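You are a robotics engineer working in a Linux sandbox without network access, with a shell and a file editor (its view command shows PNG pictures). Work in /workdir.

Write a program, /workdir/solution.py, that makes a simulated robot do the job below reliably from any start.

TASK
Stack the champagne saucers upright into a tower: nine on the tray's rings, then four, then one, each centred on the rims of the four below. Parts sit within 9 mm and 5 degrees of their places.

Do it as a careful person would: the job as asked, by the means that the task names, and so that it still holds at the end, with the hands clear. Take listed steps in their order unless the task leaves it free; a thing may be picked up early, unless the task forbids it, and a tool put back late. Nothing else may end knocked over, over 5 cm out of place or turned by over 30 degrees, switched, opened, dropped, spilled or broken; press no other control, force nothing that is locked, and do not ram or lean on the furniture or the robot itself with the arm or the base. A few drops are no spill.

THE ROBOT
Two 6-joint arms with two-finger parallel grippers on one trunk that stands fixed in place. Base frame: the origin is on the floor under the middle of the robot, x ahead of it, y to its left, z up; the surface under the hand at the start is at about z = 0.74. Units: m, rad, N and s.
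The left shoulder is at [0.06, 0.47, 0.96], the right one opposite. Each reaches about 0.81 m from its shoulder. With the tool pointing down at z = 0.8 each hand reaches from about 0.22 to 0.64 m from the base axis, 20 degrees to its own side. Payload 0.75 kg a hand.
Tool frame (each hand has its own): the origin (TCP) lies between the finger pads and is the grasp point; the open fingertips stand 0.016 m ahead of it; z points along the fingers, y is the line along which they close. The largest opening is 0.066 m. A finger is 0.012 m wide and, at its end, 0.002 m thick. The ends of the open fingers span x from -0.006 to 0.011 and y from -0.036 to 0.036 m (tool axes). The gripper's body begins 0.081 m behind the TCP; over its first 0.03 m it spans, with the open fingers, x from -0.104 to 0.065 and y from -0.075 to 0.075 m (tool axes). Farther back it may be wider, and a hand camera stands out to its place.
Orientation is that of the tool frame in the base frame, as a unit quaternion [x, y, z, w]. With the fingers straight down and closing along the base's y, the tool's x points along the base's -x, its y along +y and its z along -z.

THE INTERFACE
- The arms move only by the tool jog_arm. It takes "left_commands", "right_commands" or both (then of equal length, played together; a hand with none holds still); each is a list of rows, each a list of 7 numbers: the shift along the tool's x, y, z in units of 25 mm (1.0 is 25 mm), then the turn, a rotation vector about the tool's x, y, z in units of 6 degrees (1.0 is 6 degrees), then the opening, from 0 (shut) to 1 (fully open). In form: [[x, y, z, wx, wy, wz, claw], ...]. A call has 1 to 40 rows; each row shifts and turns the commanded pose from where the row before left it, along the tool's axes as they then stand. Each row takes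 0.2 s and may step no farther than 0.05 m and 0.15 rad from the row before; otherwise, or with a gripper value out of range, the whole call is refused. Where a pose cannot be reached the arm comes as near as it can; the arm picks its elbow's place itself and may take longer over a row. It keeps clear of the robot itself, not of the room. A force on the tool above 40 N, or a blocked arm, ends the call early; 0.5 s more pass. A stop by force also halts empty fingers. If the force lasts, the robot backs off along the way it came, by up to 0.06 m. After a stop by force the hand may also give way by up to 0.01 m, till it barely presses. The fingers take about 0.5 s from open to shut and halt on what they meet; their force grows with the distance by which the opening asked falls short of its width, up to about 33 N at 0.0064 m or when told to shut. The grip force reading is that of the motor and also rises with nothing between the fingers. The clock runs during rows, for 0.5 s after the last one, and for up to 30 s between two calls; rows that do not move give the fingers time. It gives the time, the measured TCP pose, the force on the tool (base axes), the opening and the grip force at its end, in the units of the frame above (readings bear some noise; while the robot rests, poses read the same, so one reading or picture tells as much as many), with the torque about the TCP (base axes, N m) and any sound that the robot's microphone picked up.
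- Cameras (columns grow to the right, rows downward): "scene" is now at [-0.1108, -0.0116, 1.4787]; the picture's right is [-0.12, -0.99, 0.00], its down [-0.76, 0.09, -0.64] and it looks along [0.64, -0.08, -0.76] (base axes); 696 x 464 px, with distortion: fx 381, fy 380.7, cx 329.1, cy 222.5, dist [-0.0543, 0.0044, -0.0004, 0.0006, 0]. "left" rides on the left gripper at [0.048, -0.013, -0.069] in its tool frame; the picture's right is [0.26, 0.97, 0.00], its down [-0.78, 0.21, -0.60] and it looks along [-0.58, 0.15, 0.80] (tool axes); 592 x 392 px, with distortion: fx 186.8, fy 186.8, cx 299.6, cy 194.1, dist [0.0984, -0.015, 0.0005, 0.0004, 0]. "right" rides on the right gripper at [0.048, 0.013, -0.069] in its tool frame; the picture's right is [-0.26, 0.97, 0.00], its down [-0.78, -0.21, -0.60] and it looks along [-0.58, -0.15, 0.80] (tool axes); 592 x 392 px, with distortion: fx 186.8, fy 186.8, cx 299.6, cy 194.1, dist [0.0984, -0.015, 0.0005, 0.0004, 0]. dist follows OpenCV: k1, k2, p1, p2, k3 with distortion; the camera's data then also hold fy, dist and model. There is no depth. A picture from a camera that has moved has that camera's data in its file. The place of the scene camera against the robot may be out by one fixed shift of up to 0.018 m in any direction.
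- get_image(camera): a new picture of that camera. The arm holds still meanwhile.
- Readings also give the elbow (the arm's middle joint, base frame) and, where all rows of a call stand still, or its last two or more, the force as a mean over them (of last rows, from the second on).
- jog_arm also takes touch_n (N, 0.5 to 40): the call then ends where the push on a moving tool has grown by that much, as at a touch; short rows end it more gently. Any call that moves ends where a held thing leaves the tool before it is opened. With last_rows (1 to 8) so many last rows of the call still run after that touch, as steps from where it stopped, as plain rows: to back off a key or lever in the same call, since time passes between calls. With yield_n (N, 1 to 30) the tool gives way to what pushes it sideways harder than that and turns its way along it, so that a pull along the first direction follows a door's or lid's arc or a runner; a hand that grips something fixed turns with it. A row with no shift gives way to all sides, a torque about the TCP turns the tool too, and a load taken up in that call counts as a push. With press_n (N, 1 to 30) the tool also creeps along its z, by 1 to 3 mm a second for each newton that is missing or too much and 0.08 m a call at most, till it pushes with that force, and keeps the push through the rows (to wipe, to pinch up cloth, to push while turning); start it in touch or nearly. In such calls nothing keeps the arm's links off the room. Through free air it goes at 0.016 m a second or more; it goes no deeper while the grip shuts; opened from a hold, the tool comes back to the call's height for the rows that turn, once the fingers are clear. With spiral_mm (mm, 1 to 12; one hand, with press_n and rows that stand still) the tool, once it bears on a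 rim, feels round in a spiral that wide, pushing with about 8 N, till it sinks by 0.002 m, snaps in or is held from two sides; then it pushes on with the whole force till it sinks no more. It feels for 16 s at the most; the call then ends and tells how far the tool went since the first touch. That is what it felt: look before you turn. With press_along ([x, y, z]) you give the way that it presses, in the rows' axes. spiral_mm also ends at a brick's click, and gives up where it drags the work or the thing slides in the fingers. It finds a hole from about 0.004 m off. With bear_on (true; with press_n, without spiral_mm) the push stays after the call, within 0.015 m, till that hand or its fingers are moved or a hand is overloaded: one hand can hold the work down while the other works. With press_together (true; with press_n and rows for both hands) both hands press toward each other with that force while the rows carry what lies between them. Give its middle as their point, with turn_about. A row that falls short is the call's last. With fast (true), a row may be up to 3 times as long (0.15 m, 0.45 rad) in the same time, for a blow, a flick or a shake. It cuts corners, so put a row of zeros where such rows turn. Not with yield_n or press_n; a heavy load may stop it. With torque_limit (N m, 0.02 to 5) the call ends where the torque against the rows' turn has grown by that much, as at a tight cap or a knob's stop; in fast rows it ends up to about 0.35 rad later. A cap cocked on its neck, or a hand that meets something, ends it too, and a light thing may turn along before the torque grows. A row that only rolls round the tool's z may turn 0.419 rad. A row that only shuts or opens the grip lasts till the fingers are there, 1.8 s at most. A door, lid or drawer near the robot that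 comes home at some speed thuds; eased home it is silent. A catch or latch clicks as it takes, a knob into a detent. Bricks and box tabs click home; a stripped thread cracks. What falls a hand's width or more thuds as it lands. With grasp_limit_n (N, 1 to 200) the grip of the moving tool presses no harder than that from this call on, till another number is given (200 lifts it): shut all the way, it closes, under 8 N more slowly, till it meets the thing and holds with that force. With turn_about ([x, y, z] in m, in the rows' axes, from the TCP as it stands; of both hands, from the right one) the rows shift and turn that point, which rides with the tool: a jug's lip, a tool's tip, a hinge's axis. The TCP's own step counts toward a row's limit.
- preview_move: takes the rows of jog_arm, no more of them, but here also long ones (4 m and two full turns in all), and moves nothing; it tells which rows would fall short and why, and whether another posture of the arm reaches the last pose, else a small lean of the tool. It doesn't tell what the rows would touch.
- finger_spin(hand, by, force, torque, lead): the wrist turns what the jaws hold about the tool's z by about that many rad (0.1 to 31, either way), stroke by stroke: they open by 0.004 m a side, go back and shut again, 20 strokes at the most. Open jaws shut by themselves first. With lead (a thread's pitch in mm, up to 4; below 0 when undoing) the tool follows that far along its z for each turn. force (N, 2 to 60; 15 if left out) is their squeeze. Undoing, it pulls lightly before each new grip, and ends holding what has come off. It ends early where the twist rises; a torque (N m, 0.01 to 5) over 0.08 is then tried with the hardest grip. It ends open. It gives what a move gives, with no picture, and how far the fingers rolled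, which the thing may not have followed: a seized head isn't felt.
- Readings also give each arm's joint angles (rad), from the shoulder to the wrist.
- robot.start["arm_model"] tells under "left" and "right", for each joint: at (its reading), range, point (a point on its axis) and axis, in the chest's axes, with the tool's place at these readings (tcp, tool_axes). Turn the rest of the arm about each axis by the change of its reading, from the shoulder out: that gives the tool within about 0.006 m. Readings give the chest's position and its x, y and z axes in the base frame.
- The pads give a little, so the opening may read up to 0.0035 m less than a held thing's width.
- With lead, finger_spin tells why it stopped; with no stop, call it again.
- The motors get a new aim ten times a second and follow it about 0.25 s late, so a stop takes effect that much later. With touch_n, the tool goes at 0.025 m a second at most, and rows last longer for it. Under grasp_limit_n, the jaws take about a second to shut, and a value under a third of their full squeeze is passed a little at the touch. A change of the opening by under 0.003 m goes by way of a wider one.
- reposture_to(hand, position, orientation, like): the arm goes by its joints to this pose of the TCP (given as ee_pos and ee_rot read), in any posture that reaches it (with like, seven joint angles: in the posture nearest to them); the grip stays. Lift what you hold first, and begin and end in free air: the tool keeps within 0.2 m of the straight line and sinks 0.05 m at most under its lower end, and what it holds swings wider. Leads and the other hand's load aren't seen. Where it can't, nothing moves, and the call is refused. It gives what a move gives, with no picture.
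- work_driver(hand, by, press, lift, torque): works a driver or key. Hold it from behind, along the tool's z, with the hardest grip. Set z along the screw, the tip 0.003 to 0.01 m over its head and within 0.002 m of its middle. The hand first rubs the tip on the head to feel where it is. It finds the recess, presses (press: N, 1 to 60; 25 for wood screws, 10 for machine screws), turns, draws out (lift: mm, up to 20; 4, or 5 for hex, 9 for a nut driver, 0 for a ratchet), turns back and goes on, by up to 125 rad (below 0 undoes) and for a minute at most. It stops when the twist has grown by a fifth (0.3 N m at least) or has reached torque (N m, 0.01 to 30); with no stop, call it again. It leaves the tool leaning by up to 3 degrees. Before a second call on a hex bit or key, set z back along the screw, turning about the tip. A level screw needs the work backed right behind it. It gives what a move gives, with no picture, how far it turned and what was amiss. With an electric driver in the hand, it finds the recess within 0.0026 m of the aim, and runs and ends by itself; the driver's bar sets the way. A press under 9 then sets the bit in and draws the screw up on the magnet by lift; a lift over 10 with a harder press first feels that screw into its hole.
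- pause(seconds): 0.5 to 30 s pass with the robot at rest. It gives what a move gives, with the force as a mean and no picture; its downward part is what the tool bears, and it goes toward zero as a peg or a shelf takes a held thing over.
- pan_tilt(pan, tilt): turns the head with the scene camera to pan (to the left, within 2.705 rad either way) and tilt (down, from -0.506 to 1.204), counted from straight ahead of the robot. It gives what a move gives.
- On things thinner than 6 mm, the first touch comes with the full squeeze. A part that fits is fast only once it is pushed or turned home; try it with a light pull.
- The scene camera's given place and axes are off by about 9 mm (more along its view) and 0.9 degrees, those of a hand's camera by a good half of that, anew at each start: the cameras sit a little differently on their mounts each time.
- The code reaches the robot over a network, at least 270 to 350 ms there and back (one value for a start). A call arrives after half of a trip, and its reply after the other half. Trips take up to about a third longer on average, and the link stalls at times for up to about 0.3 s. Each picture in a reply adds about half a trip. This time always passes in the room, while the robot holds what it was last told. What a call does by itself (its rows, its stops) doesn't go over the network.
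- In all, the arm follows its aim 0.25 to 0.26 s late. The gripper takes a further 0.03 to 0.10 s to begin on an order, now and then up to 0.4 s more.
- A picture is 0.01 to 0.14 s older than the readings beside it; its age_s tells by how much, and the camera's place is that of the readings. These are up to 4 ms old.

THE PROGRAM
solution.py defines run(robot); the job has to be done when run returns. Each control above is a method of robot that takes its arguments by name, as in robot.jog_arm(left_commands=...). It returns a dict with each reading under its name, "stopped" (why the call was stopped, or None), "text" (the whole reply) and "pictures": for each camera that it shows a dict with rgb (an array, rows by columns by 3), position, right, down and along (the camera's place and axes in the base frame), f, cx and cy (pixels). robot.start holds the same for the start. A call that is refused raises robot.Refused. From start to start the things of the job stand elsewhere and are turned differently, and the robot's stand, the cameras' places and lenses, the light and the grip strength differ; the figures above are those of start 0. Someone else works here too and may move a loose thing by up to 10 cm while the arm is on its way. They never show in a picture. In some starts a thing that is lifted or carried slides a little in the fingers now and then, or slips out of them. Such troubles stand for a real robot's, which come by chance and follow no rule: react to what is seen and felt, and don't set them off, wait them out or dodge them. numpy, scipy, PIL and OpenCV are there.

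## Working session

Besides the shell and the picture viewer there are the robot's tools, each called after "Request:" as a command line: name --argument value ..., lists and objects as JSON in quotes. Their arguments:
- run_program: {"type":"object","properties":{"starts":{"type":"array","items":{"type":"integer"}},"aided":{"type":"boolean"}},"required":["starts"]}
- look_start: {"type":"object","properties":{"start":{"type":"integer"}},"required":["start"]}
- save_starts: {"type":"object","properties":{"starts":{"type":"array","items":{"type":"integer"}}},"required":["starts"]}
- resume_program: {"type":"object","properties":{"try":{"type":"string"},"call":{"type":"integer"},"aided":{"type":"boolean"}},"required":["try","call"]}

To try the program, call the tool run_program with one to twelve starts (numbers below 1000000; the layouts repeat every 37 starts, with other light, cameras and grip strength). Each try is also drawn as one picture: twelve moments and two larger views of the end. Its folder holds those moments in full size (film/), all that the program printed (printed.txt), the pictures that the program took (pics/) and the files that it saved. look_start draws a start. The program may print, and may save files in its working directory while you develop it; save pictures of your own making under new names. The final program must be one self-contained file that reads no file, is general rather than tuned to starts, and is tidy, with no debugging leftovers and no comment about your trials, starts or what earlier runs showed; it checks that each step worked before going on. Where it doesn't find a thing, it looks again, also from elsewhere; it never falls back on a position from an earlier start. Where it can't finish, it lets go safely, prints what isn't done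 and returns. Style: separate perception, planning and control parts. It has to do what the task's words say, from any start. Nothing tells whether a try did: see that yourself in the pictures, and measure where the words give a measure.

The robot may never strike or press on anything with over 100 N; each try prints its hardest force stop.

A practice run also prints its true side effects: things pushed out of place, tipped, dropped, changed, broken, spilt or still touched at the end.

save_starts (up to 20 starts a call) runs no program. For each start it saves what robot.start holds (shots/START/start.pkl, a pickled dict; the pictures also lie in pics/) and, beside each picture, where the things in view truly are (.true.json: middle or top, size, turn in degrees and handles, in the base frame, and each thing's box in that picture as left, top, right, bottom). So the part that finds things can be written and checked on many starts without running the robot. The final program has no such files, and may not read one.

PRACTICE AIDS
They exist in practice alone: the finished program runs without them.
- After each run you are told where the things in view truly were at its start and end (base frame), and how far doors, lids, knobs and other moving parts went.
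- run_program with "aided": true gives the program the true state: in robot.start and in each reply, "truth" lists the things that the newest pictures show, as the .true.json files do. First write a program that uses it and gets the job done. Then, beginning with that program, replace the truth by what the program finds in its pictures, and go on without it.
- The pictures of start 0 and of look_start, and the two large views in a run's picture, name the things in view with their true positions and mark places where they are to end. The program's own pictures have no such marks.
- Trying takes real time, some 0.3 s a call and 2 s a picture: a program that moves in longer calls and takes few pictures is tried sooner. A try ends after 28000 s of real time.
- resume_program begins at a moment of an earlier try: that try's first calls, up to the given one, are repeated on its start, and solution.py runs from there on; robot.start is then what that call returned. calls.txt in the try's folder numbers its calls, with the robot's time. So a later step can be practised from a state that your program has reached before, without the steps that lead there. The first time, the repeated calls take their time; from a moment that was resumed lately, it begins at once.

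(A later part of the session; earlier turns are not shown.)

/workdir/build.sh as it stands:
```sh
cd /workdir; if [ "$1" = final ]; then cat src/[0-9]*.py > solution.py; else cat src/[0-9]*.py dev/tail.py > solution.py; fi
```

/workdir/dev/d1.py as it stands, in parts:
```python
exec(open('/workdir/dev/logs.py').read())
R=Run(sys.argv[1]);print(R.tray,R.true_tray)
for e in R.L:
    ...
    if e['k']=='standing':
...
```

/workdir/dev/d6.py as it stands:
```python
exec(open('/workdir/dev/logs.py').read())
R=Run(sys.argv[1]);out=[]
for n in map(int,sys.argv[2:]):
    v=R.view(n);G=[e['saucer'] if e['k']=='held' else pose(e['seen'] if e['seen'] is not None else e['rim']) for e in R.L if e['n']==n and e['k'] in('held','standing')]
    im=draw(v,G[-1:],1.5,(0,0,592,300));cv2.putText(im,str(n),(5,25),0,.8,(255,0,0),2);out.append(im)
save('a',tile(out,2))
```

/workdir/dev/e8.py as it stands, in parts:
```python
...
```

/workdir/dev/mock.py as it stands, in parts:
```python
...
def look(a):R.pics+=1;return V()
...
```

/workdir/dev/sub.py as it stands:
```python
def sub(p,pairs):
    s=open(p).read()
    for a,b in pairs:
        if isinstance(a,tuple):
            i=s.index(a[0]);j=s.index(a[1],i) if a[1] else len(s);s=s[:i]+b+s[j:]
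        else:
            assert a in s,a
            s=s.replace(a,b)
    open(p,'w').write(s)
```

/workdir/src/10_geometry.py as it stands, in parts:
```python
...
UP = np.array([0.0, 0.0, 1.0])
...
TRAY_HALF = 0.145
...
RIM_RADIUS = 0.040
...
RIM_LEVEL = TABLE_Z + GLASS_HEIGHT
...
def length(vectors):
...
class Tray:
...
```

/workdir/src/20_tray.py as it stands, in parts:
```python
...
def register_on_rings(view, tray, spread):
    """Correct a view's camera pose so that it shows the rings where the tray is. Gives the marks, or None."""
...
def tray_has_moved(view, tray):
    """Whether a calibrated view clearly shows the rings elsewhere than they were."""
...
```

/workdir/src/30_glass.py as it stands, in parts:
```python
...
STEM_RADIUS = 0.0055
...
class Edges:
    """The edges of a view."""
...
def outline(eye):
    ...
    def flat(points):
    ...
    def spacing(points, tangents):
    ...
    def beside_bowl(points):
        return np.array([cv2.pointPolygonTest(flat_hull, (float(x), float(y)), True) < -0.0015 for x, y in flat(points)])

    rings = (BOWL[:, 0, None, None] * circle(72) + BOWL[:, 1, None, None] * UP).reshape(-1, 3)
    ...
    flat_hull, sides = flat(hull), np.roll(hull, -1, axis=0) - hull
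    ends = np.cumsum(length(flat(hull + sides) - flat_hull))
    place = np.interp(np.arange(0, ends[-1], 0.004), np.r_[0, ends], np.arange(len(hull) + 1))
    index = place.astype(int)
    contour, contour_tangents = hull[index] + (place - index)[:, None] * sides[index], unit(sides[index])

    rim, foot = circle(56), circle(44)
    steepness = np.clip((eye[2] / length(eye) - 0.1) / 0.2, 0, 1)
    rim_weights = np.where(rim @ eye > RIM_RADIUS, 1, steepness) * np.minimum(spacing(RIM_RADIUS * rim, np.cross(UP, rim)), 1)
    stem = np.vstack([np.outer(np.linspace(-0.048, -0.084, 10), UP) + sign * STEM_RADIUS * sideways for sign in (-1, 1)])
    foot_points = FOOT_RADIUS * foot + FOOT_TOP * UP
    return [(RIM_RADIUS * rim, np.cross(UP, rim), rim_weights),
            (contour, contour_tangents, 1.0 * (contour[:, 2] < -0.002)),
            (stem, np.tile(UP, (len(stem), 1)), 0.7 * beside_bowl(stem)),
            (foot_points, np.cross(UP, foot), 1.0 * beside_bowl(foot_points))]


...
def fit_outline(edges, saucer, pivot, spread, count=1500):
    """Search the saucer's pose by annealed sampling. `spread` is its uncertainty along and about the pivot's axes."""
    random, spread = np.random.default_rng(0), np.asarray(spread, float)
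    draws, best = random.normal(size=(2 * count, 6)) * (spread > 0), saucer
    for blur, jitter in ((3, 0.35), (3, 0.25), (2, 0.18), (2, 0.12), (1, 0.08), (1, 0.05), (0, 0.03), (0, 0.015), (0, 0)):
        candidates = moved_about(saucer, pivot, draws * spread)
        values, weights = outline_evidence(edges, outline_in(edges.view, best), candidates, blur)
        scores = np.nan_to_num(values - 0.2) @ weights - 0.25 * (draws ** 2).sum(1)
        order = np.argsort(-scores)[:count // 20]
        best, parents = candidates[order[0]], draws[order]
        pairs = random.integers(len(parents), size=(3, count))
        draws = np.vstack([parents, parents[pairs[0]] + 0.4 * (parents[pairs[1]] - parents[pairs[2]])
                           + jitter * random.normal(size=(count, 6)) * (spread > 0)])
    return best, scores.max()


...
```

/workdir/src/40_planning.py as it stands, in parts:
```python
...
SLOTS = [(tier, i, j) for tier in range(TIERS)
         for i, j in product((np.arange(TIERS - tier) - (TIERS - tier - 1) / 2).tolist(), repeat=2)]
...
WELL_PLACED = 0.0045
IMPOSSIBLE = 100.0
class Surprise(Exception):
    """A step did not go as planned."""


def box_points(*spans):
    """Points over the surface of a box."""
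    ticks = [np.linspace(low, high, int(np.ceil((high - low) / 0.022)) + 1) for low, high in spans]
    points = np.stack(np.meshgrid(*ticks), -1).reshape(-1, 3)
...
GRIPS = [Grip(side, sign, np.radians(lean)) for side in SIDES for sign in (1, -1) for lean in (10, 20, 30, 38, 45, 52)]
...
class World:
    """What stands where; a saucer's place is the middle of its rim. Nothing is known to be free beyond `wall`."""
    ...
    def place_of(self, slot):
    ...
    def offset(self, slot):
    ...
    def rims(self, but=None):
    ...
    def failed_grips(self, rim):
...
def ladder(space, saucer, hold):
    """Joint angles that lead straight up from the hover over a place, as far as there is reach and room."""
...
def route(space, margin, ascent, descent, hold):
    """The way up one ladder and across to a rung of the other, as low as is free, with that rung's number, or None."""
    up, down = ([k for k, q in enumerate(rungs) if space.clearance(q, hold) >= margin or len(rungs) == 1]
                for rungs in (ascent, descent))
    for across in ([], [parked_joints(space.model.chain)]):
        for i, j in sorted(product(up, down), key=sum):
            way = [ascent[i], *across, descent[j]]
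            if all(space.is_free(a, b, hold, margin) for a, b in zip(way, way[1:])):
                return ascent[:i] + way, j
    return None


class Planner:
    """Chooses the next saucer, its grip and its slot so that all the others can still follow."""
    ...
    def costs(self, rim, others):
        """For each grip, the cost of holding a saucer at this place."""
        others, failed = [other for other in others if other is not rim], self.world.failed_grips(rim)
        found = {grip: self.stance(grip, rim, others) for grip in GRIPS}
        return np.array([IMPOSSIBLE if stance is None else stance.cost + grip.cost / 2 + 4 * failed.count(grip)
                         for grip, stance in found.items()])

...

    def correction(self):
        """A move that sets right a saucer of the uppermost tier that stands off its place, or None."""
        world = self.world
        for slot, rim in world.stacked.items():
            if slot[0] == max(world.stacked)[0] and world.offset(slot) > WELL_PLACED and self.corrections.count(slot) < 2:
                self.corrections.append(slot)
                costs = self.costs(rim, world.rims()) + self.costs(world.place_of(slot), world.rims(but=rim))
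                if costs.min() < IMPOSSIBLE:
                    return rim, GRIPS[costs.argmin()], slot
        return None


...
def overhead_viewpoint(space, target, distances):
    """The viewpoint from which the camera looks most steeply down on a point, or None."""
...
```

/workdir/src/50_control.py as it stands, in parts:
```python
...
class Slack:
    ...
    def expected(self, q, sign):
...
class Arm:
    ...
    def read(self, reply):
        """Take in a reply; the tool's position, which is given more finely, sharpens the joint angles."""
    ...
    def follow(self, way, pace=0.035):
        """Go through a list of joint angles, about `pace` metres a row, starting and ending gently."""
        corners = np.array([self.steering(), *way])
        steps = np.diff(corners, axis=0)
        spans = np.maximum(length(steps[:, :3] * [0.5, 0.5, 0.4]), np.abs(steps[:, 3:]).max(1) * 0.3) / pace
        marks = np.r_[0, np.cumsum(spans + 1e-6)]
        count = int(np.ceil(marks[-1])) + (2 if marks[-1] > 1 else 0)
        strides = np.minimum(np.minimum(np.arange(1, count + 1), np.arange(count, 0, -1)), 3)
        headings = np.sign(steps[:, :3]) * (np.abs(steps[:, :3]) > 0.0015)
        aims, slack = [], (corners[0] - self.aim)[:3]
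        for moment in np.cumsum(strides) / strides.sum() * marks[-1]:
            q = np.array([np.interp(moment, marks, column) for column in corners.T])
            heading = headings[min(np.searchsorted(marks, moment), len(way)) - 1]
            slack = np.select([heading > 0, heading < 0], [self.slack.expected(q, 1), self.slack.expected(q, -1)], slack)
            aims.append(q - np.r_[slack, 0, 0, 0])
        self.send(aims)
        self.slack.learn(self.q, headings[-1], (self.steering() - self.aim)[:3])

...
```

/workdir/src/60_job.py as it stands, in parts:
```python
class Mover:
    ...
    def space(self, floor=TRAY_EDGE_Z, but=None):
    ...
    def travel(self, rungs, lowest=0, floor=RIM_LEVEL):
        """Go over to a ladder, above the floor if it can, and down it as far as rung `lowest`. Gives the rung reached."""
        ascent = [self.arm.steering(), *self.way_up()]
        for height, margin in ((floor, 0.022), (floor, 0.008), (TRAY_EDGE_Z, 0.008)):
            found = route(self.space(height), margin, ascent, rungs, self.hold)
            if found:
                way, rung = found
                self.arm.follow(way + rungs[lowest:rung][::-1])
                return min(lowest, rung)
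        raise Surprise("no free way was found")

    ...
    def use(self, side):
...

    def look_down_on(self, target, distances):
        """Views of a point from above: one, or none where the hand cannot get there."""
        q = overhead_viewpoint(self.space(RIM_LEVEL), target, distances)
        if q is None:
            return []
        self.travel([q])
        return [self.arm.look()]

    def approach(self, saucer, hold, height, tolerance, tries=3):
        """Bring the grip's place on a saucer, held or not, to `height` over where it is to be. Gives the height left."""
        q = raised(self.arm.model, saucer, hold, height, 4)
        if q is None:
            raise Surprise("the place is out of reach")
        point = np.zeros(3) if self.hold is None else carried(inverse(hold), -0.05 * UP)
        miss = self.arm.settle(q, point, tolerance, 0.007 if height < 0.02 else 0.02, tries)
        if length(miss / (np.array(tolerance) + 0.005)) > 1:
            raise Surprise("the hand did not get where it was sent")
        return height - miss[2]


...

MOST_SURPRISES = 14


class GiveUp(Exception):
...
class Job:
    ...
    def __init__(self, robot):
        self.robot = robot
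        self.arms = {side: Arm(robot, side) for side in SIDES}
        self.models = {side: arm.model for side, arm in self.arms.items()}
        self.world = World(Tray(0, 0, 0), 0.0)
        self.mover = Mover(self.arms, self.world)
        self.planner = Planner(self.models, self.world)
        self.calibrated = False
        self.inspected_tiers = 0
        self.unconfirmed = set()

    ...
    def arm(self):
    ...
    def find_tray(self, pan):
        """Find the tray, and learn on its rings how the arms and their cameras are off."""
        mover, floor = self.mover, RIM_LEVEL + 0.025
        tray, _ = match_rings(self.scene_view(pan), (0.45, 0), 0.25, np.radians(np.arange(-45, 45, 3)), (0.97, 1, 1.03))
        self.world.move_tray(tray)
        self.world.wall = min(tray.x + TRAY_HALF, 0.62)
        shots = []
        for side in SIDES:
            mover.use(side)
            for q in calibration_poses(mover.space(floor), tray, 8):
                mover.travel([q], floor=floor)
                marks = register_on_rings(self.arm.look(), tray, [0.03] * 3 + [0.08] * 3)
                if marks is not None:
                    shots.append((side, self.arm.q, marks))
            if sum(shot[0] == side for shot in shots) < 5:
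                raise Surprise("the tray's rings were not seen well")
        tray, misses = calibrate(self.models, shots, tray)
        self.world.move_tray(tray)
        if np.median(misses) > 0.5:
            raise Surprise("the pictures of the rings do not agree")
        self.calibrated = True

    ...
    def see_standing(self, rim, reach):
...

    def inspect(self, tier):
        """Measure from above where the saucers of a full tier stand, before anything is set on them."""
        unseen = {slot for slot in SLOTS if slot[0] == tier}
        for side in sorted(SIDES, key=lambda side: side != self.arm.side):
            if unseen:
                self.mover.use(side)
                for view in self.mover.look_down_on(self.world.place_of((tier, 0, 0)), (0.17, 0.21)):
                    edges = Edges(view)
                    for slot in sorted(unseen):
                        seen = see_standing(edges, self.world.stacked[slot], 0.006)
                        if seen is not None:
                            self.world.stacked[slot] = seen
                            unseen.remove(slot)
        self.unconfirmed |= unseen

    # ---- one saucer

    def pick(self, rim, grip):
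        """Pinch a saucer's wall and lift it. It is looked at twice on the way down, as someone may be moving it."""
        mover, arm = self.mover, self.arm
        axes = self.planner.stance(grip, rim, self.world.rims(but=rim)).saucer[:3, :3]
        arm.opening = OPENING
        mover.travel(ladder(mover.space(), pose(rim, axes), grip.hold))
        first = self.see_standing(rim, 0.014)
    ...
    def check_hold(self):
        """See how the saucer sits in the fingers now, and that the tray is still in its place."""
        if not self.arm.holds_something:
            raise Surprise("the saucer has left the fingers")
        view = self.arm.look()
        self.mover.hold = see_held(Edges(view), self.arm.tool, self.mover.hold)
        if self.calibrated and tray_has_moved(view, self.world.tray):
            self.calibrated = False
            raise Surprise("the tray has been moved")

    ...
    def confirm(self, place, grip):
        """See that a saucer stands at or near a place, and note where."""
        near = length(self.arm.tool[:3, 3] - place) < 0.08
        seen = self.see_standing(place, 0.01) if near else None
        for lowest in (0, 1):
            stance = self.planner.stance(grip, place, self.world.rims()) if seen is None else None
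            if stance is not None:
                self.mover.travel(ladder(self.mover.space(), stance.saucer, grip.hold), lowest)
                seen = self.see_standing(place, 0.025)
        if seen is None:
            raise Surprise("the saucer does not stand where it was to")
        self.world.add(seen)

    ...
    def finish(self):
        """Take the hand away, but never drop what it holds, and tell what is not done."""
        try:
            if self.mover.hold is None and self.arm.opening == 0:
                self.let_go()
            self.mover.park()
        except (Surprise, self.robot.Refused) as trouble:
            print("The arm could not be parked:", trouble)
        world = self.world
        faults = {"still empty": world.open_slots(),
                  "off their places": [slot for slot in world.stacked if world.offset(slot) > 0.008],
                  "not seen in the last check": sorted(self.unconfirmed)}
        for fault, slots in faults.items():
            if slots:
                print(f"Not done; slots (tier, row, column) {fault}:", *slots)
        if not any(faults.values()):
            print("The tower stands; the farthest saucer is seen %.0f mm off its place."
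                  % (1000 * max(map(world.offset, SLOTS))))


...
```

```bash
cd /workdir && python dev/d6.py 013_start10 226 247 328 && python dev/e8.py 013_start10 013_start33 013_start20 013_start21 013_start36 013_start24; python dev/d1.py 013_start10 | grep -A12 -E "MOVE (226|30[0-9]|31[0-9])"; python dev/d1.py 013_start33 | grep -A10 -E "MOVE 12[0-9]"
```

```text
model [1.  1.8 2.3 3.3] z [-1.6 -0.2  0.9  2.   3.5]
true before [1.7 3.4 5.  5.2] z [0.  0.  1.  2.1 8. ]
open [2.  4.  5.8 6.4] z [0. 0. 0. 0. 1.]
lifted [2.  4.  5.8 6.4] z [0. 0. 0. 0. 1.]
open-before [1.  1.4 3.  4. ] z [-8.  -2.1 -1.   0.   0. ]
lift-open [0. 0. 0. 0.] z [0. 0. 0. 0. 0.]
true-model [1.4 2.9 4.9 5. ] z [-2.1 -1.1  0.   1.3  7. ]
013_start21 141 tier 0 model (  1.1  -0.2   1.9) true (  5.2  -0.4   1.0) (  6.2  -1.4   0.0) (  6.2  -1.4   0.0) tilt 1 moves 2
013_start33 142 tier 0 model (  0.2  -1.3   3.1) true (  2.0  -4.0   1.0) (  3.0  -5.0   0.0) (  3.0  -5.0   0.0) tilt 2 moves 3
013_start10 245 tier 0 model ( -0.6   0.8   1.0) true ( -4.4   1.7   1.0) ( -5.4   1.7   1.0) ( -5.4   1.7   1.0) tilt 2 moves 2
013_start21 246 tier 0 model (  0.5  -0.7   1.8) true (  4.6   1.9   1.0) (  5.6  -0.1   0.0) (  5.6  -0.1   0.0) tilt 1 moves 4
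013_start10 326 tier 1 model (  0.6  -1.4   2.5) true (  0.6   1.3   1.0) (  0.6   5.3   0.0) (  0.6   5.3   0.0) tilt 3 moves 2
013_start36 290 tier 0 model (  0.1  -1.9   2.1) true (  1.0  -3.3   3.0) (  2.0  -4.3   0.0) (  2.0  -4.3   0.0) tilt 2 moves 3
013_start20 234 tier 0 model (  0.9  -1.4   0.2) true (  1.3  -4.4   1.0) (  1.3  -4.4   0.0) (  1.3  -4.4   0.0) tilt 1 moves 4
013_start21 99 tier 0 model (  0.2  -1.8   1.3) true ( -1.6  -3.9   1.0) ( -1.6  -3.9   0.0) ( -1.6  -3.9   0.0) tilt 0 moves 3
013_start20 181 tier 0 model ( -1.2  -0.5   0.5) true (  0.7  -3.1   1.0) (  0.7  -4.1   0.0) (  0.7  -4.1   0.0) tilt 1 moves 2
013_start21 284 tier 0 model ( -0.6   0.2   1.0) true (  3.6   2.9   0.0) (  3.6   1.9   0.0) (  3.6   1.9   0.0) tilt 1 moves 2
013_start36 204 tier 0 model ( -0.3  -0.4   1.5) true (  1.4  -1.3   1.0) (  3.4  -2.3   0.0) (  3.4  -2.3   0.0) tilt 1 moves 2
013_start21 308 tier 1 model (  0.4  -1.0  -0.4) true ( -0.3  -2.9   0.0) ( -0.3  -3.9   0.0) ( -0.3  -3.9   0.0) tilt 0 moves 3
MOVE 226 [0.6146 0.101 ] ('left', 1) 38 (0, 1.0, 1.0)
  stand 230 exp ( -4.9  -4.3) err (  2.4  -0.6) 0.47
  stand 232 exp (  2.4  -0.6) err (  4.4   0.1) 0.37
  held  236 err (  3.4  -1.4   0.1) tilt 4.4/5 beta 6.6 lean 37.3 tip ( 35.8  -8.4 -13.7) w 0.0046
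  held  238 err (  0.2  -1.8   0.9) tilt 1.7/2 beta 6.3 lean 38.0 tip ( 35.4 -10.1 -12.9) w 0.0045
  held  242 err (  3.7  -0.7   0.7) tilt 1.5/0 beta 5.4 lean 36.2 tip ( 35.6  -7.8 -14.1) w 0.0045
  stand 247 exp (  5.4  -1.7) err (  3.8  -1.0) 0.48
MOVE 247 [ 0.5249 -0.0639] ('right', -1) 20 (0, 0.0, -1.0)
  stand 250 exp ( -2.6   2.8) err ( -0.5  -0.3) 0.52
  stand 252 exp ( -0.5  -0.3) err ( -0.7  -0.4) 0.54
  held  256 err (  0.4  -0.2   0.3) tilt 1.3/1 beta 9.6 lean 19.1 tip ( 35.3   3.8 -21.4) w 0.0051
  held  258 err (  0.1  -0.3   0.0) tilt 0.2/0 beta 10.0 lean 18.8 tip ( 35.3   3.8 -21.3) w 0.005
  held  262 err ( -0.2  -0.4  -0.4) tilt 0.8/1 beta 9.9 lean 19.1 tip ( 35.2   3.6 -21.0) w 0.005
--
MOVE 309 [0.298 0.062] ('left', -1) 20 (1, -0.5, 0.5)
  stand 311 exp (  0.5   2.7) err (  2.0   2.8) 0.44
  stand 313 exp (  2.0   2.8) err (  1.7   2.8) 0.49
  held  317 err (  0.2   2.6  -0.7) tilt 1.4/2 beta 9.5 lean 19.0 tip ( 37.5   6.7 -18.3) w 0.0043
  held  319 err ( -0.0  -0.8   1.2) tilt 0.8/0 beta 8.4 lean 19.0 tip ( 36.2   6.2 -18.5) w 0.0043
  held  323 err (  0.3  -2.3   1.3) tilt 2.5/1 beta 8.6 lean 16.1 tip ( 35.6   6.1 -19.0) w 0.0043
  stand 328 exp ( -0.6  -5.3) err (  0.3   0.4) 0.51
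MOVE 328 [0.4908 0.0697] ('left', -1) 20 (1, -0.5, 0.5)
  stand 330 exp (  0.3   0.4) err (  1.0   0.3) 0.49
  stand 332 exp (  1.0   0.3) err (  1.0   0.5) 0.45
  held  336 err ( -0.4   0.1   1.1) tilt 0.9/1 beta 10.4 lean 18.7 tip ( 35.9   6.7 -18.7) w 0.0046
  held  338 err ( -0.0  -0.1   0.8) tilt 0.4/1 beta 10.4 lean 18.6 tip ( 35.9   6.9 -18.7) w 0.0046
  held  342 err ( -0.3  -0.3   0.8) tilt 0.6/1 beta 10.5 lean 18.7 tip ( 35.9   6.7 -18.7) w 0.0046
MOVE 124 [0.382 0.208] ('left', -1) 20 (0, 0.0, 0.0)
  stand 126 exp ( -2.3  -0.7) err ( -0.3   0.4) 0.56
  stand 128 exp ( -0.3   0.4) err ( -0.5   0.1) 0.5
  held  132 err ( -1.1  -1.2   2.3) tilt 2.6/3 beta 13.3 lean 18.3 tip ( 35.3   7.1 -19.9) w 0.0043
  held  134 err ( -0.6  -1.4   0.3) tilt 1.0/1 beta 14.3 lean 18.0 tip ( 36.7   8.6 -19.9) w 0.0043
  held  138 err ( -2.1   2.9   1.9) tilt 2.7/0 beta 15.4 lean 20.4 tip ( 33.9   9.6 -22.2) w 0.0043
  stand 144 exp ( -3.0   5.0) err (  0.1  -2.3) 0.44
MOVE 144 [ 0.3344 -0.1505] ('left', -1) 30 (0, 0.0, 0.0)
  stand 146 exp (  0.1  -2.3) err ( -0.1  -0.8) 0.56
  stand 148 exp ( -0.1  -0.8) err (  0.0  -0.5) 0.54
  held  152 err (  0.7  -0.5  -0.0) tilt 2.5/2 beta 8.6 lean 28.3 tip ( 38.1   9.7 -16.4) w 0.0036
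```

View /workdir/tmp/a.png

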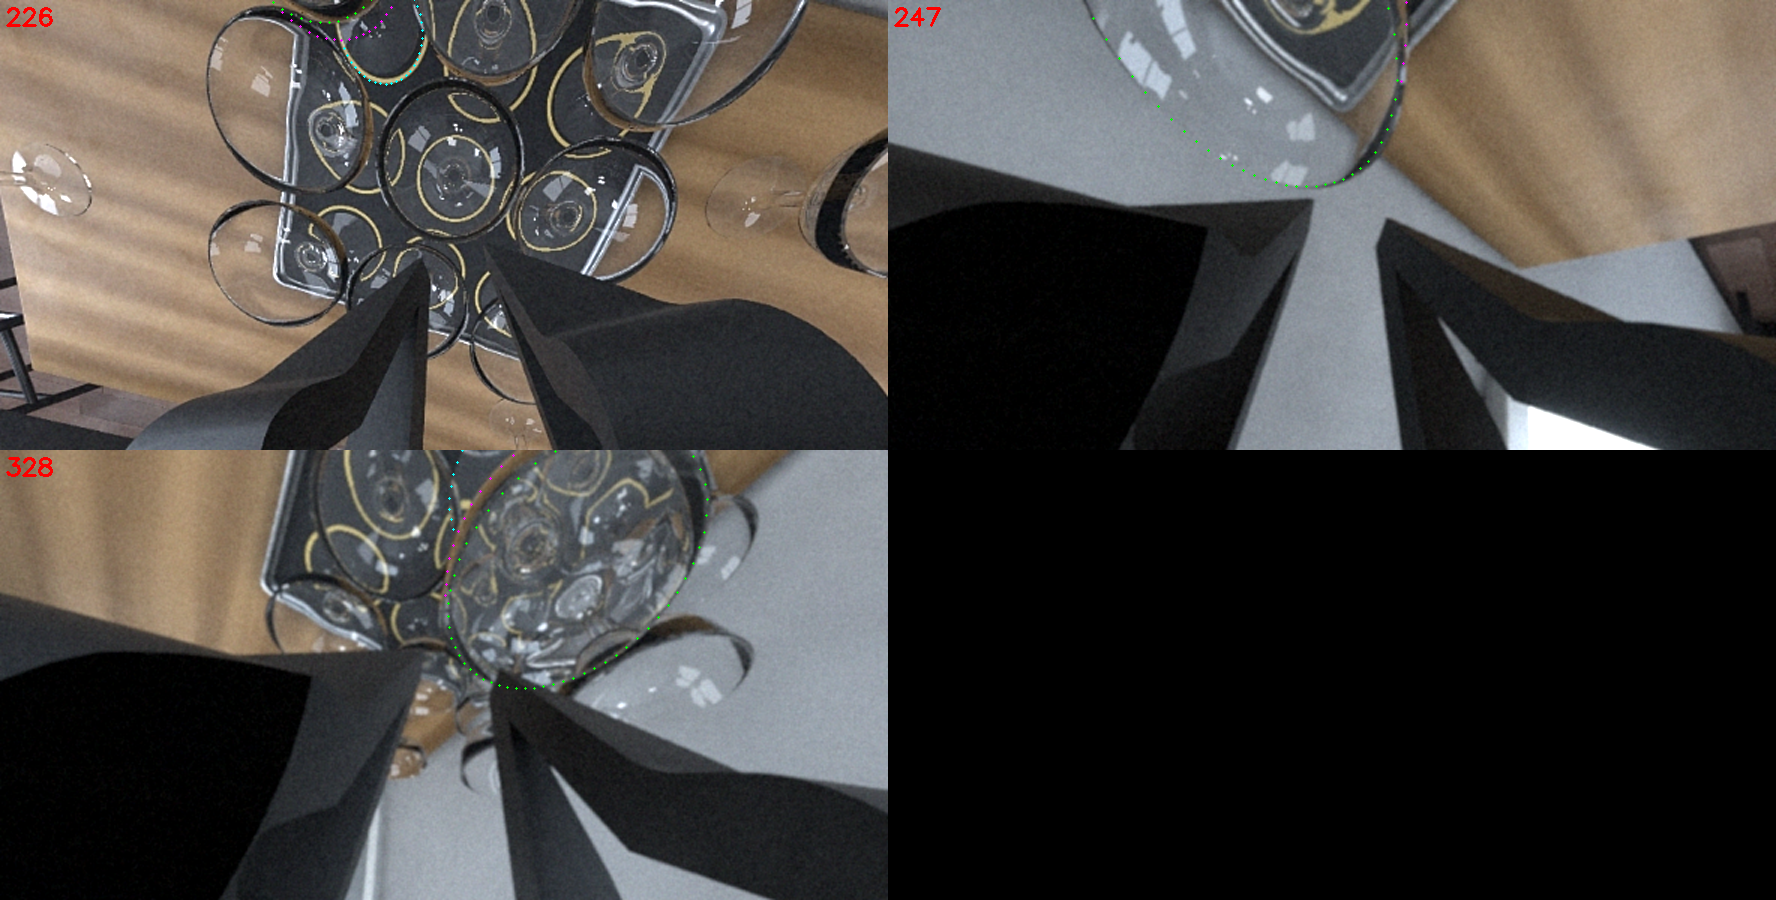

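```bash
cd /workdir && cat > /tmp/p.py <<'E'
exec(open('/workdir/dev/sub.py').read())
sub('/workdir/src/40_planning.py',[
('''    """A step did not go as planned."""
''','''    """A step did not go as planned."""


class NoWay(Surprise):
    """The hand cannot get to a place."""
'''),
('''    def correction(self):''','''    def best_grip(self, *places):
        """The grip that suits all these places best, with the saucer of the first out of the way, or None."""
        costs = sum(self.costs(place, self.world.rims(but=places[0])) for place in places)
        return GRIPS[costs.argmin()] if costs.min() < IMPOSSIBLE else None

    def correction(self):'''),
(('''        world = self.world
        for slot, rim in world.stacked.items():''','''        return None


def viewpoints'''),'''        world = self.world
        for slot, rim in world.stacked.items():
            uppermost = slot[0] == max(world.stacked)[0]
            if uppermost and world.offset(slot) > WELL_PLACED and self.corrections.count(slot) < 2:
                self.corrections.append(slot)
                grip = self.best_grip(rim, world.place_of(slot))
                if grip is not None:
                    return rim, grip, slot
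'''),
('''        others, failed = [other for other in others if other is not rim], self.world.failed_grips(rim)
''','''        others, failed = [other for other in others if other is not rim], self.world.failed_grips(rim)
'''),
])
sub('/workdir/src/60_job.py',[
('raise Surprise("no free way was found")','raise NoWay("no free way was found")'),
(('''    def look_down_on(self''','''    def approach('''),'''    def look_from(self, rungs, lowest=0, floor=RIM_LEVEL):
        """Views from a rung of a ladder: one, or none where the hand cannot get there."""
        try:
            self.travel(rungs, lowest, floor)
        except NoWay:
            return []
        return [self.arm.look()]

    def look_down_on(self, target, distances):
        q = overhead_viewpoint(self.space(RIM_LEVEL), target, distances)
        return [] if q is None else self.look_from([q])

'''),
('''        self.world.wall = min(tray.x + TRAY_HALF, 0.62)
''','''        self.world.wall = max(self.world.wall, min(tray.x + TRAY_HALF, 0.62))
'''),
('World(Tray(0, 0, 0), 0.0)','World(Tray(0, 0, 0), LEAST_TABLE_DEPTH)'),
('MOST_SURPRISES = 14\n','MOST_SURPRISES = 14\nLEAST_TABLE_DEPTH = 0.55\n'),
('''                mover.travel([q], floor=floor)
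                marks = register_on_rings(self.arm.look(), tray, [0.03] * 3 + [0.08] * 3)
                if marks is not None:
                    shots.append((side, self.arm.q, marks))
''','''                for view in mover.look_from([q], floor=floor):
                    marks = register_on_rings(view, tray, [0.03] * 3 + [0.08] * 3)
                    if marks is not None:
                        shots.append((side, self.arm.q, marks))
'''),
(('''    def inspect(self, tier):''','''    # ---- one saucer'''),'''    def close_look(self, place, grip):
        """The rim of a saucer at or near a place, seen from where the grip hovers over it, or None."""
        stance = self.planner.stance(grip, place, self.world.rims(but=place))
        if stance is not None:
            self.mover.use(grip.side)
            for lowest in (0, 1):
                for view in self.mover.look_from(ladder(self.mover.space(), stance.saucer, grip.hold), lowest):
                    seen = see_standing(Edges(view), place, 0.025)
                    if seen is not None:
                        return seen
        return None

    def inspect(self, tier):
        """See that the saucers of a full tier still stand where they were set, before anything is put on them."""
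        world, doubtful = self.world, [slot for slot in SLOTS if slot[0] == tier]
        for view in self.mover.look_down_on(world.place_of((tier, 0, 0)), (0.17, 0.21)):
            edges = Edges(view)
            seen = {slot: see_standing(edges, world.stacked[slot], 0.006) for slot in doubtful}
            doubtful = [slot for slot, rim in seen.items() if rim is None or length(rim - world.stacked[slot]) > 0.0045]
        for slot in doubtful:
            grip = self.planner.best_grip(world.stacked[slot])
            rim = None if grip is None else self.close_look(world.stacked[slot], grip)
            if rim is None:
                self.unconfirmed.append(slot)
            else:
                world.stacked[slot] = rim

'''),
('self.unconfirmed = set()','self.unconfirmed = []'),
('sorted(self.unconfirmed)','self.unconfirmed'),
('''"""See how the saucer sits in the fingers now, and that the tray is still in its place."""''','''"""See how the saucer sits in the fingers now and, while the rings lie open, that the tray is in its place."""'''),
('if self.calibrated and tray_has_moved(','if self.calibrated and len(self.world.stacked) < 3 and tray_has_moved('),
(('''        for lowest in (0, 1):
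            stance = self.planner.stance(grip, place, self.world.rims()) if seen''','''        if seen is None:
            raise Surprise("the saucer does not stand where it was to")'''),'''        seen = self.close_look(place, grip) if seen is None else seen
'''),
])
E
python /tmp/p.py && sh build.sh && export OMP_NUM_THREADS=1 && (python dev/mock.py $(seq 0 2 36) > tmp/m0.txt 2>&1 & python dev/mock.py $(seq 1 2 35) > tmp/m1.txt 2>&1; wait; cat tmp/m0.txt tmp/m1.txt | cut -c1-170)
```

```text
0 stacked 14 err 1.6 moved None calls 214 rows 1724 pics 105 worst (np.float64(0.0151), 71, 'settle') maxx 0.707 wall 0.735 18
2 stacked 14 err 1.3 moved None calls 215 rows 1610 pics 105 worst (np.float64(0.011), 91, 'settle') maxx 0.652 wall 0.687 20
4 stacked 14 err 1.1 moved None calls 212 rows 1570 pics 105 worst (np.float64(0.0117), 22, 'settle') maxx 0.698 wall 0.738 15
6 stacked 14 err 1.2 moved None calls 215 rows 1732 pics 105 worst (np.float64(0.0136), 131, 'settle') maxx 0.678 wall 0.706 18
8 stacked 14 err 1.2 moved None calls 211 rows 1585 pics 105 worst (np.float64(0.0149), 75, 'settle') maxx 0.666 wall 0.691 19
10 stacked 14 err 1.5 moved None calls 219 rows 1725 pics 105 worst (np.float64(0.0134), 147, 'settle') maxx 0.642 wall 0.656 18
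12 stacked 14 err 1.1 moved None calls 213 rows 1729 pics 105 worst (np.float64(0.0114), 90, 'settle') maxx 0.657 wall 0.692 21
14 stacked 14 err 1.2 moved None calls 212 rows 1750 pics 105 worst (np.float64(0.0101), 158, 'settle') maxx 0.666 wall 0.690 20
16 stacked 14 err 1.1 moved None calls 213 rows 1642 pics 105 worst (np.float64(0.016), 60, 'rise') maxx 0.658 wall 0.685 18
18 stacked 14 err 1.2 moved None calls 215 rows 1768 pics 105 worst (np.float64(0.0162), 64, 'settle') maxx 0.681 wall 0.706 17
20 stacked 14 err 1.2 moved None calls 215 rows 1713 pics 105 worst (np.float64(0.0049), 65, 'settle') maxx 0.668 wall 0.708 19
22 stacked 14 err 1.3 moved None calls 214 rows 1697 pics 105 worst (np.float64(0.014), 184, 'settle') maxx 0.658 wall 0.685 20
24 stacked 14 err 1.2 moved None calls 214 rows 1617 pics 105 worst (np.float64(0.0138), 23, 'settle') maxx 0.706 wall 0.744 15
26 stacked 14 err 1.2 moved None calls 216 rows 1715 pics 105 worst (np.float64(0.0118), 48, 'settle') maxx 0.665 wall 0.709 19
28 stacked 14 err 1.3 moved None calls 214 rows 1670 pics 105 worst (np.float64(0.0118), 116, 'settle') maxx 0.630 wall 0.662 23
30 stacked 14 err 1.2 moved None calls 213 rows 1622 pics 105 worst (np.float64(0.0204), 77, 'settle') maxx 0.680 wall 0.706 17
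32 stacked 14 err 1.5 moved None calls 215 rows 1739 pics 105 worst (np.float64(0.0126), 91, 'settle') maxx 0.680 wall 0.697 20
34 stacked 14 err 1.2 moved None calls 210 rows 1607 pics 105 worst (np.float64(0.0016), 61, 'settle') maxx 0.729 wall 0.730 14
36 stacked 14 err 1.4 moved None calls 215 rows 1707 pics 105 worst (np.float64(0.0162), 101, 'rise') maxx 0.699 wall 0.733 16
1 stacked 14 err 1.1 moved None calls 213 rows 1667 pics 105 worst (np.float64(0.0162), 117, 'settle') maxx 0.663 wall 0.687 20
3 stacked 14 err 1.2 moved None calls 215 rows 1682 pics 105 worst (np.float64(0.0106), 130, 'settle') maxx 0.675 wall 0.711 19
5 stacked 14 err 1.4 moved None calls 216 rows 1712 pics 105 worst (np.float64(0.015), 91, 'settle') maxx 0.705 wall 0.734 17
7 stacked 14 err 1.0 moved None calls 213 rows 1653 pics 105 worst (np.float64(0.0165), 90, 'settle') maxx 0.655 wall 0.685 19
9 stacked 14 err 1.6 moved None calls 217 rows 1688 pics 105 worst (np.float64(0.0137), 115, 'rise') maxx 0.710 wall 0.748 16
11 stacked 14 err 0.9 moved None calls 215 rows 1775 pics 105 worst (np.float64(0.013), 60, 'rise') maxx 0.608 wall 0.638 24
13 stacked 14 err 1.4 moved None calls 215 rows 1743 pics 105 worst (np.float64(0.0165), 72, 'settle') maxx 0.663 wall 0.690 19
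15 stacked 14 err 1.3 moved None calls 214 rows 1736 pics 105 worst (np.float64(0.0191), 76, 'settle') maxx 0.654 wall 0.682 20
17 stacked 14 err 0.8 moved None calls 217 rows 1645 pics 105 worst (np.float64(0.0131), 134, 'settle') maxx 0.678 wall 0.696 18
19 stacked 14 err 1.4 moved None calls 213 rows 1692 pics 105 worst (np.float64(0.0135), 115, 'settle') maxx 0.651 wall 0.678 20
21 stacked 14 err 1.3 moved None calls 214 rows 1674 pics 105 worst (np.float64(0.0129), 63, 'settle') maxx 0.708 wall 0.736 16
23 stacked 14 err 1.3 moved None calls 216 rows 1734 pics 105 worst (np.float64(0.0172), 51, 'settle') maxx 0.657 wall 0.677 21
25 stacked 14 err 0.8 moved None calls 213 rows 1607 pics 105 worst (np.float64(0.0107), 23, 'settle') maxx 0.666 wall 0.690 20
27 stacked 14 err 0.9 moved None calls 212 rows 1631 pics 105 worst (np.float64(0.0143), 199, 'settle') maxx 0.653 wall 0.680 21
29 stacked 14 err 1.3 moved None calls 216 rows 1683 pics 105 worst (np.float64(0.0121), 78, 'settle') maxx 0.708 wall 0.742 17
31 stacked 14 err 2.0 moved None calls 212 rows 1563 pics 105 worst (np.float64(0.0155), 46, 'rise') maxx 0.703 wall 0.732 15
33 stacked 14 err 1.0 moved None calls 214 rows 1692 pics 105 worst (np.float64(0.0024), 40, 'travel') maxx 0.628 wall 0.647 25
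35 stacked 14 err 1.3 moved None calls 217 rows 1729 pics 105 worst (np.float64(0.0147), 103, 'rise') maxx 0.662 wall 0.678 20
```

```bash
cd /workdir && export OMP_NUM_THREADS=1 && (D=1 nohup python dev/mock.py $(seq 37 2 146) > tmp/m2.txt 2>&1 &) ; (D=1 nohup python dev/mock.py $(seq 38 2 147) > tmp/m3.txt 2>&1 &) ; awk 'length>120{print FILENAME":"FNR": "length}' src/*.py; python -m pyflakes --version; cat build.sh
```

```text
src/30_glass.py:82: 121
src/30_glass.py:94: 126
src/30_glass.py:95: 121
src/30_glass.py:125: 122
src/50_control.py:97: 121
src/60_job.py:24: 122
src/60_job.py:57: 121
cd /workdir; if [ "$1" = final ]; then cat src/[0-9]*.py > solution.py; else cat src/[0-9]*.py dev/tail.py > solution.py; fi
python3.13: No module named pyflakes
```

```bash
cd /workdir && cat > /tmp/p.py <<'E'
exec(open('/workdir/dev/sub.py').read())
sub('/workdir/src/30_glass.py',[
('''        return np.array([cv2.pointPolygonTest(flat_hull, (float(x), float(y)), True) < -0.0015 for x, y in flat(points)])
''','''        return np.array([cv2.pointPolygonTest(flat_hull, point, True) < -0.0015 for point in flat(points).tolist()])
'''),
('''    rim_weights = np.where(rim @ eye > RIM_RADIUS, 1, steepness) * np.minimum(spacing(RIM_RADIUS * rim, np.cross(UP, rim)), 1)
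    stem = np.vstack([np.outer(np.linspace(-0.048, -0.084, 10), UP) + sign * STEM_RADIUS * sideways for sign in (-1, 1)])
''','''    rim_weights = (np.where(rim @ eye > RIM_RADIUS, 1, steepness)
                   * np.minimum(spacing(RIM_RADIUS * rim, np.cross(UP, rim)), 1))
    stem_axis = np.outer(np.linspace(-0.048, -0.084, 10), UP)
    stem = np.vstack([stem_axis + sign * STEM_RADIUS * sideways for sign in (-1, 1)])
'''),
('''    for blur, jitter in ((3, 0.35), (3, 0.25), (2, 0.18), (2, 0.12), (1, 0.08), (1, 0.05), (0, 0.03), (0, 0.015), (0, 0)):
''','''    for blur, jitter in zip((3, 3, 2, 2, 1, 1, 0, 0, 0), (0.35, 0.25, 0.18, 0.12, 0.08, 0.05, 0.03, 0.015, 0)):
'''),
])
sub('/workdir/src/50_control.py',[
('''            slack = np.select([heading > 0, heading < 0], [self.slack.expected(q, 1), self.slack.expected(q, -1)], slack)
''','''            for sign in (1, -1):
                slack = np.where(heading == sign, self.slack.expected(q, sign), slack)
'''),
])
sub('/workdir/src/60_job.py',[
('''"""Go over to a ladder, above the floor if it can, and down it as far as rung `lowest`. Gives the rung reached."""''','''"""Go over to a ladder, above the floor if it can, and down it to rung `lowest`. Gives the rung reached."""'''),
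('''"""Bring the grip's place on a saucer, held or not, to `height` over where it is to be. Gives the height left."""''','''"""Bring the grip on a saucer, held or not, to `height` over where it is to be. Gives the height left."""'''),
])
E
python /tmp/p.py && sh build.sh && awk 'length>120{print FILENAME":"FNR": "length}' src/*.py; python - <<'E'
import ast,re
s=''.join(open(f).read() for f in sorted(__import__('glob').glob('/workdir/src/[0-9]*.py')))
t=ast.parse(s)
names=[n.name for n in ast.walk(t) if isinstance(n,(ast.FunctionDef,ast.ClassDef))]+[x.id for n in ast.walk(t) if isinstance(n,ast.Assign) for x in n.targets if isinstance(x,ast.Name) and x.id.isupper()]
print([n for n in set(names) if len(re.findall(r'\b'+n+r'\b',s))<2])
E
python dev/d6.py 013_start10 247
```

```text
['run']
```

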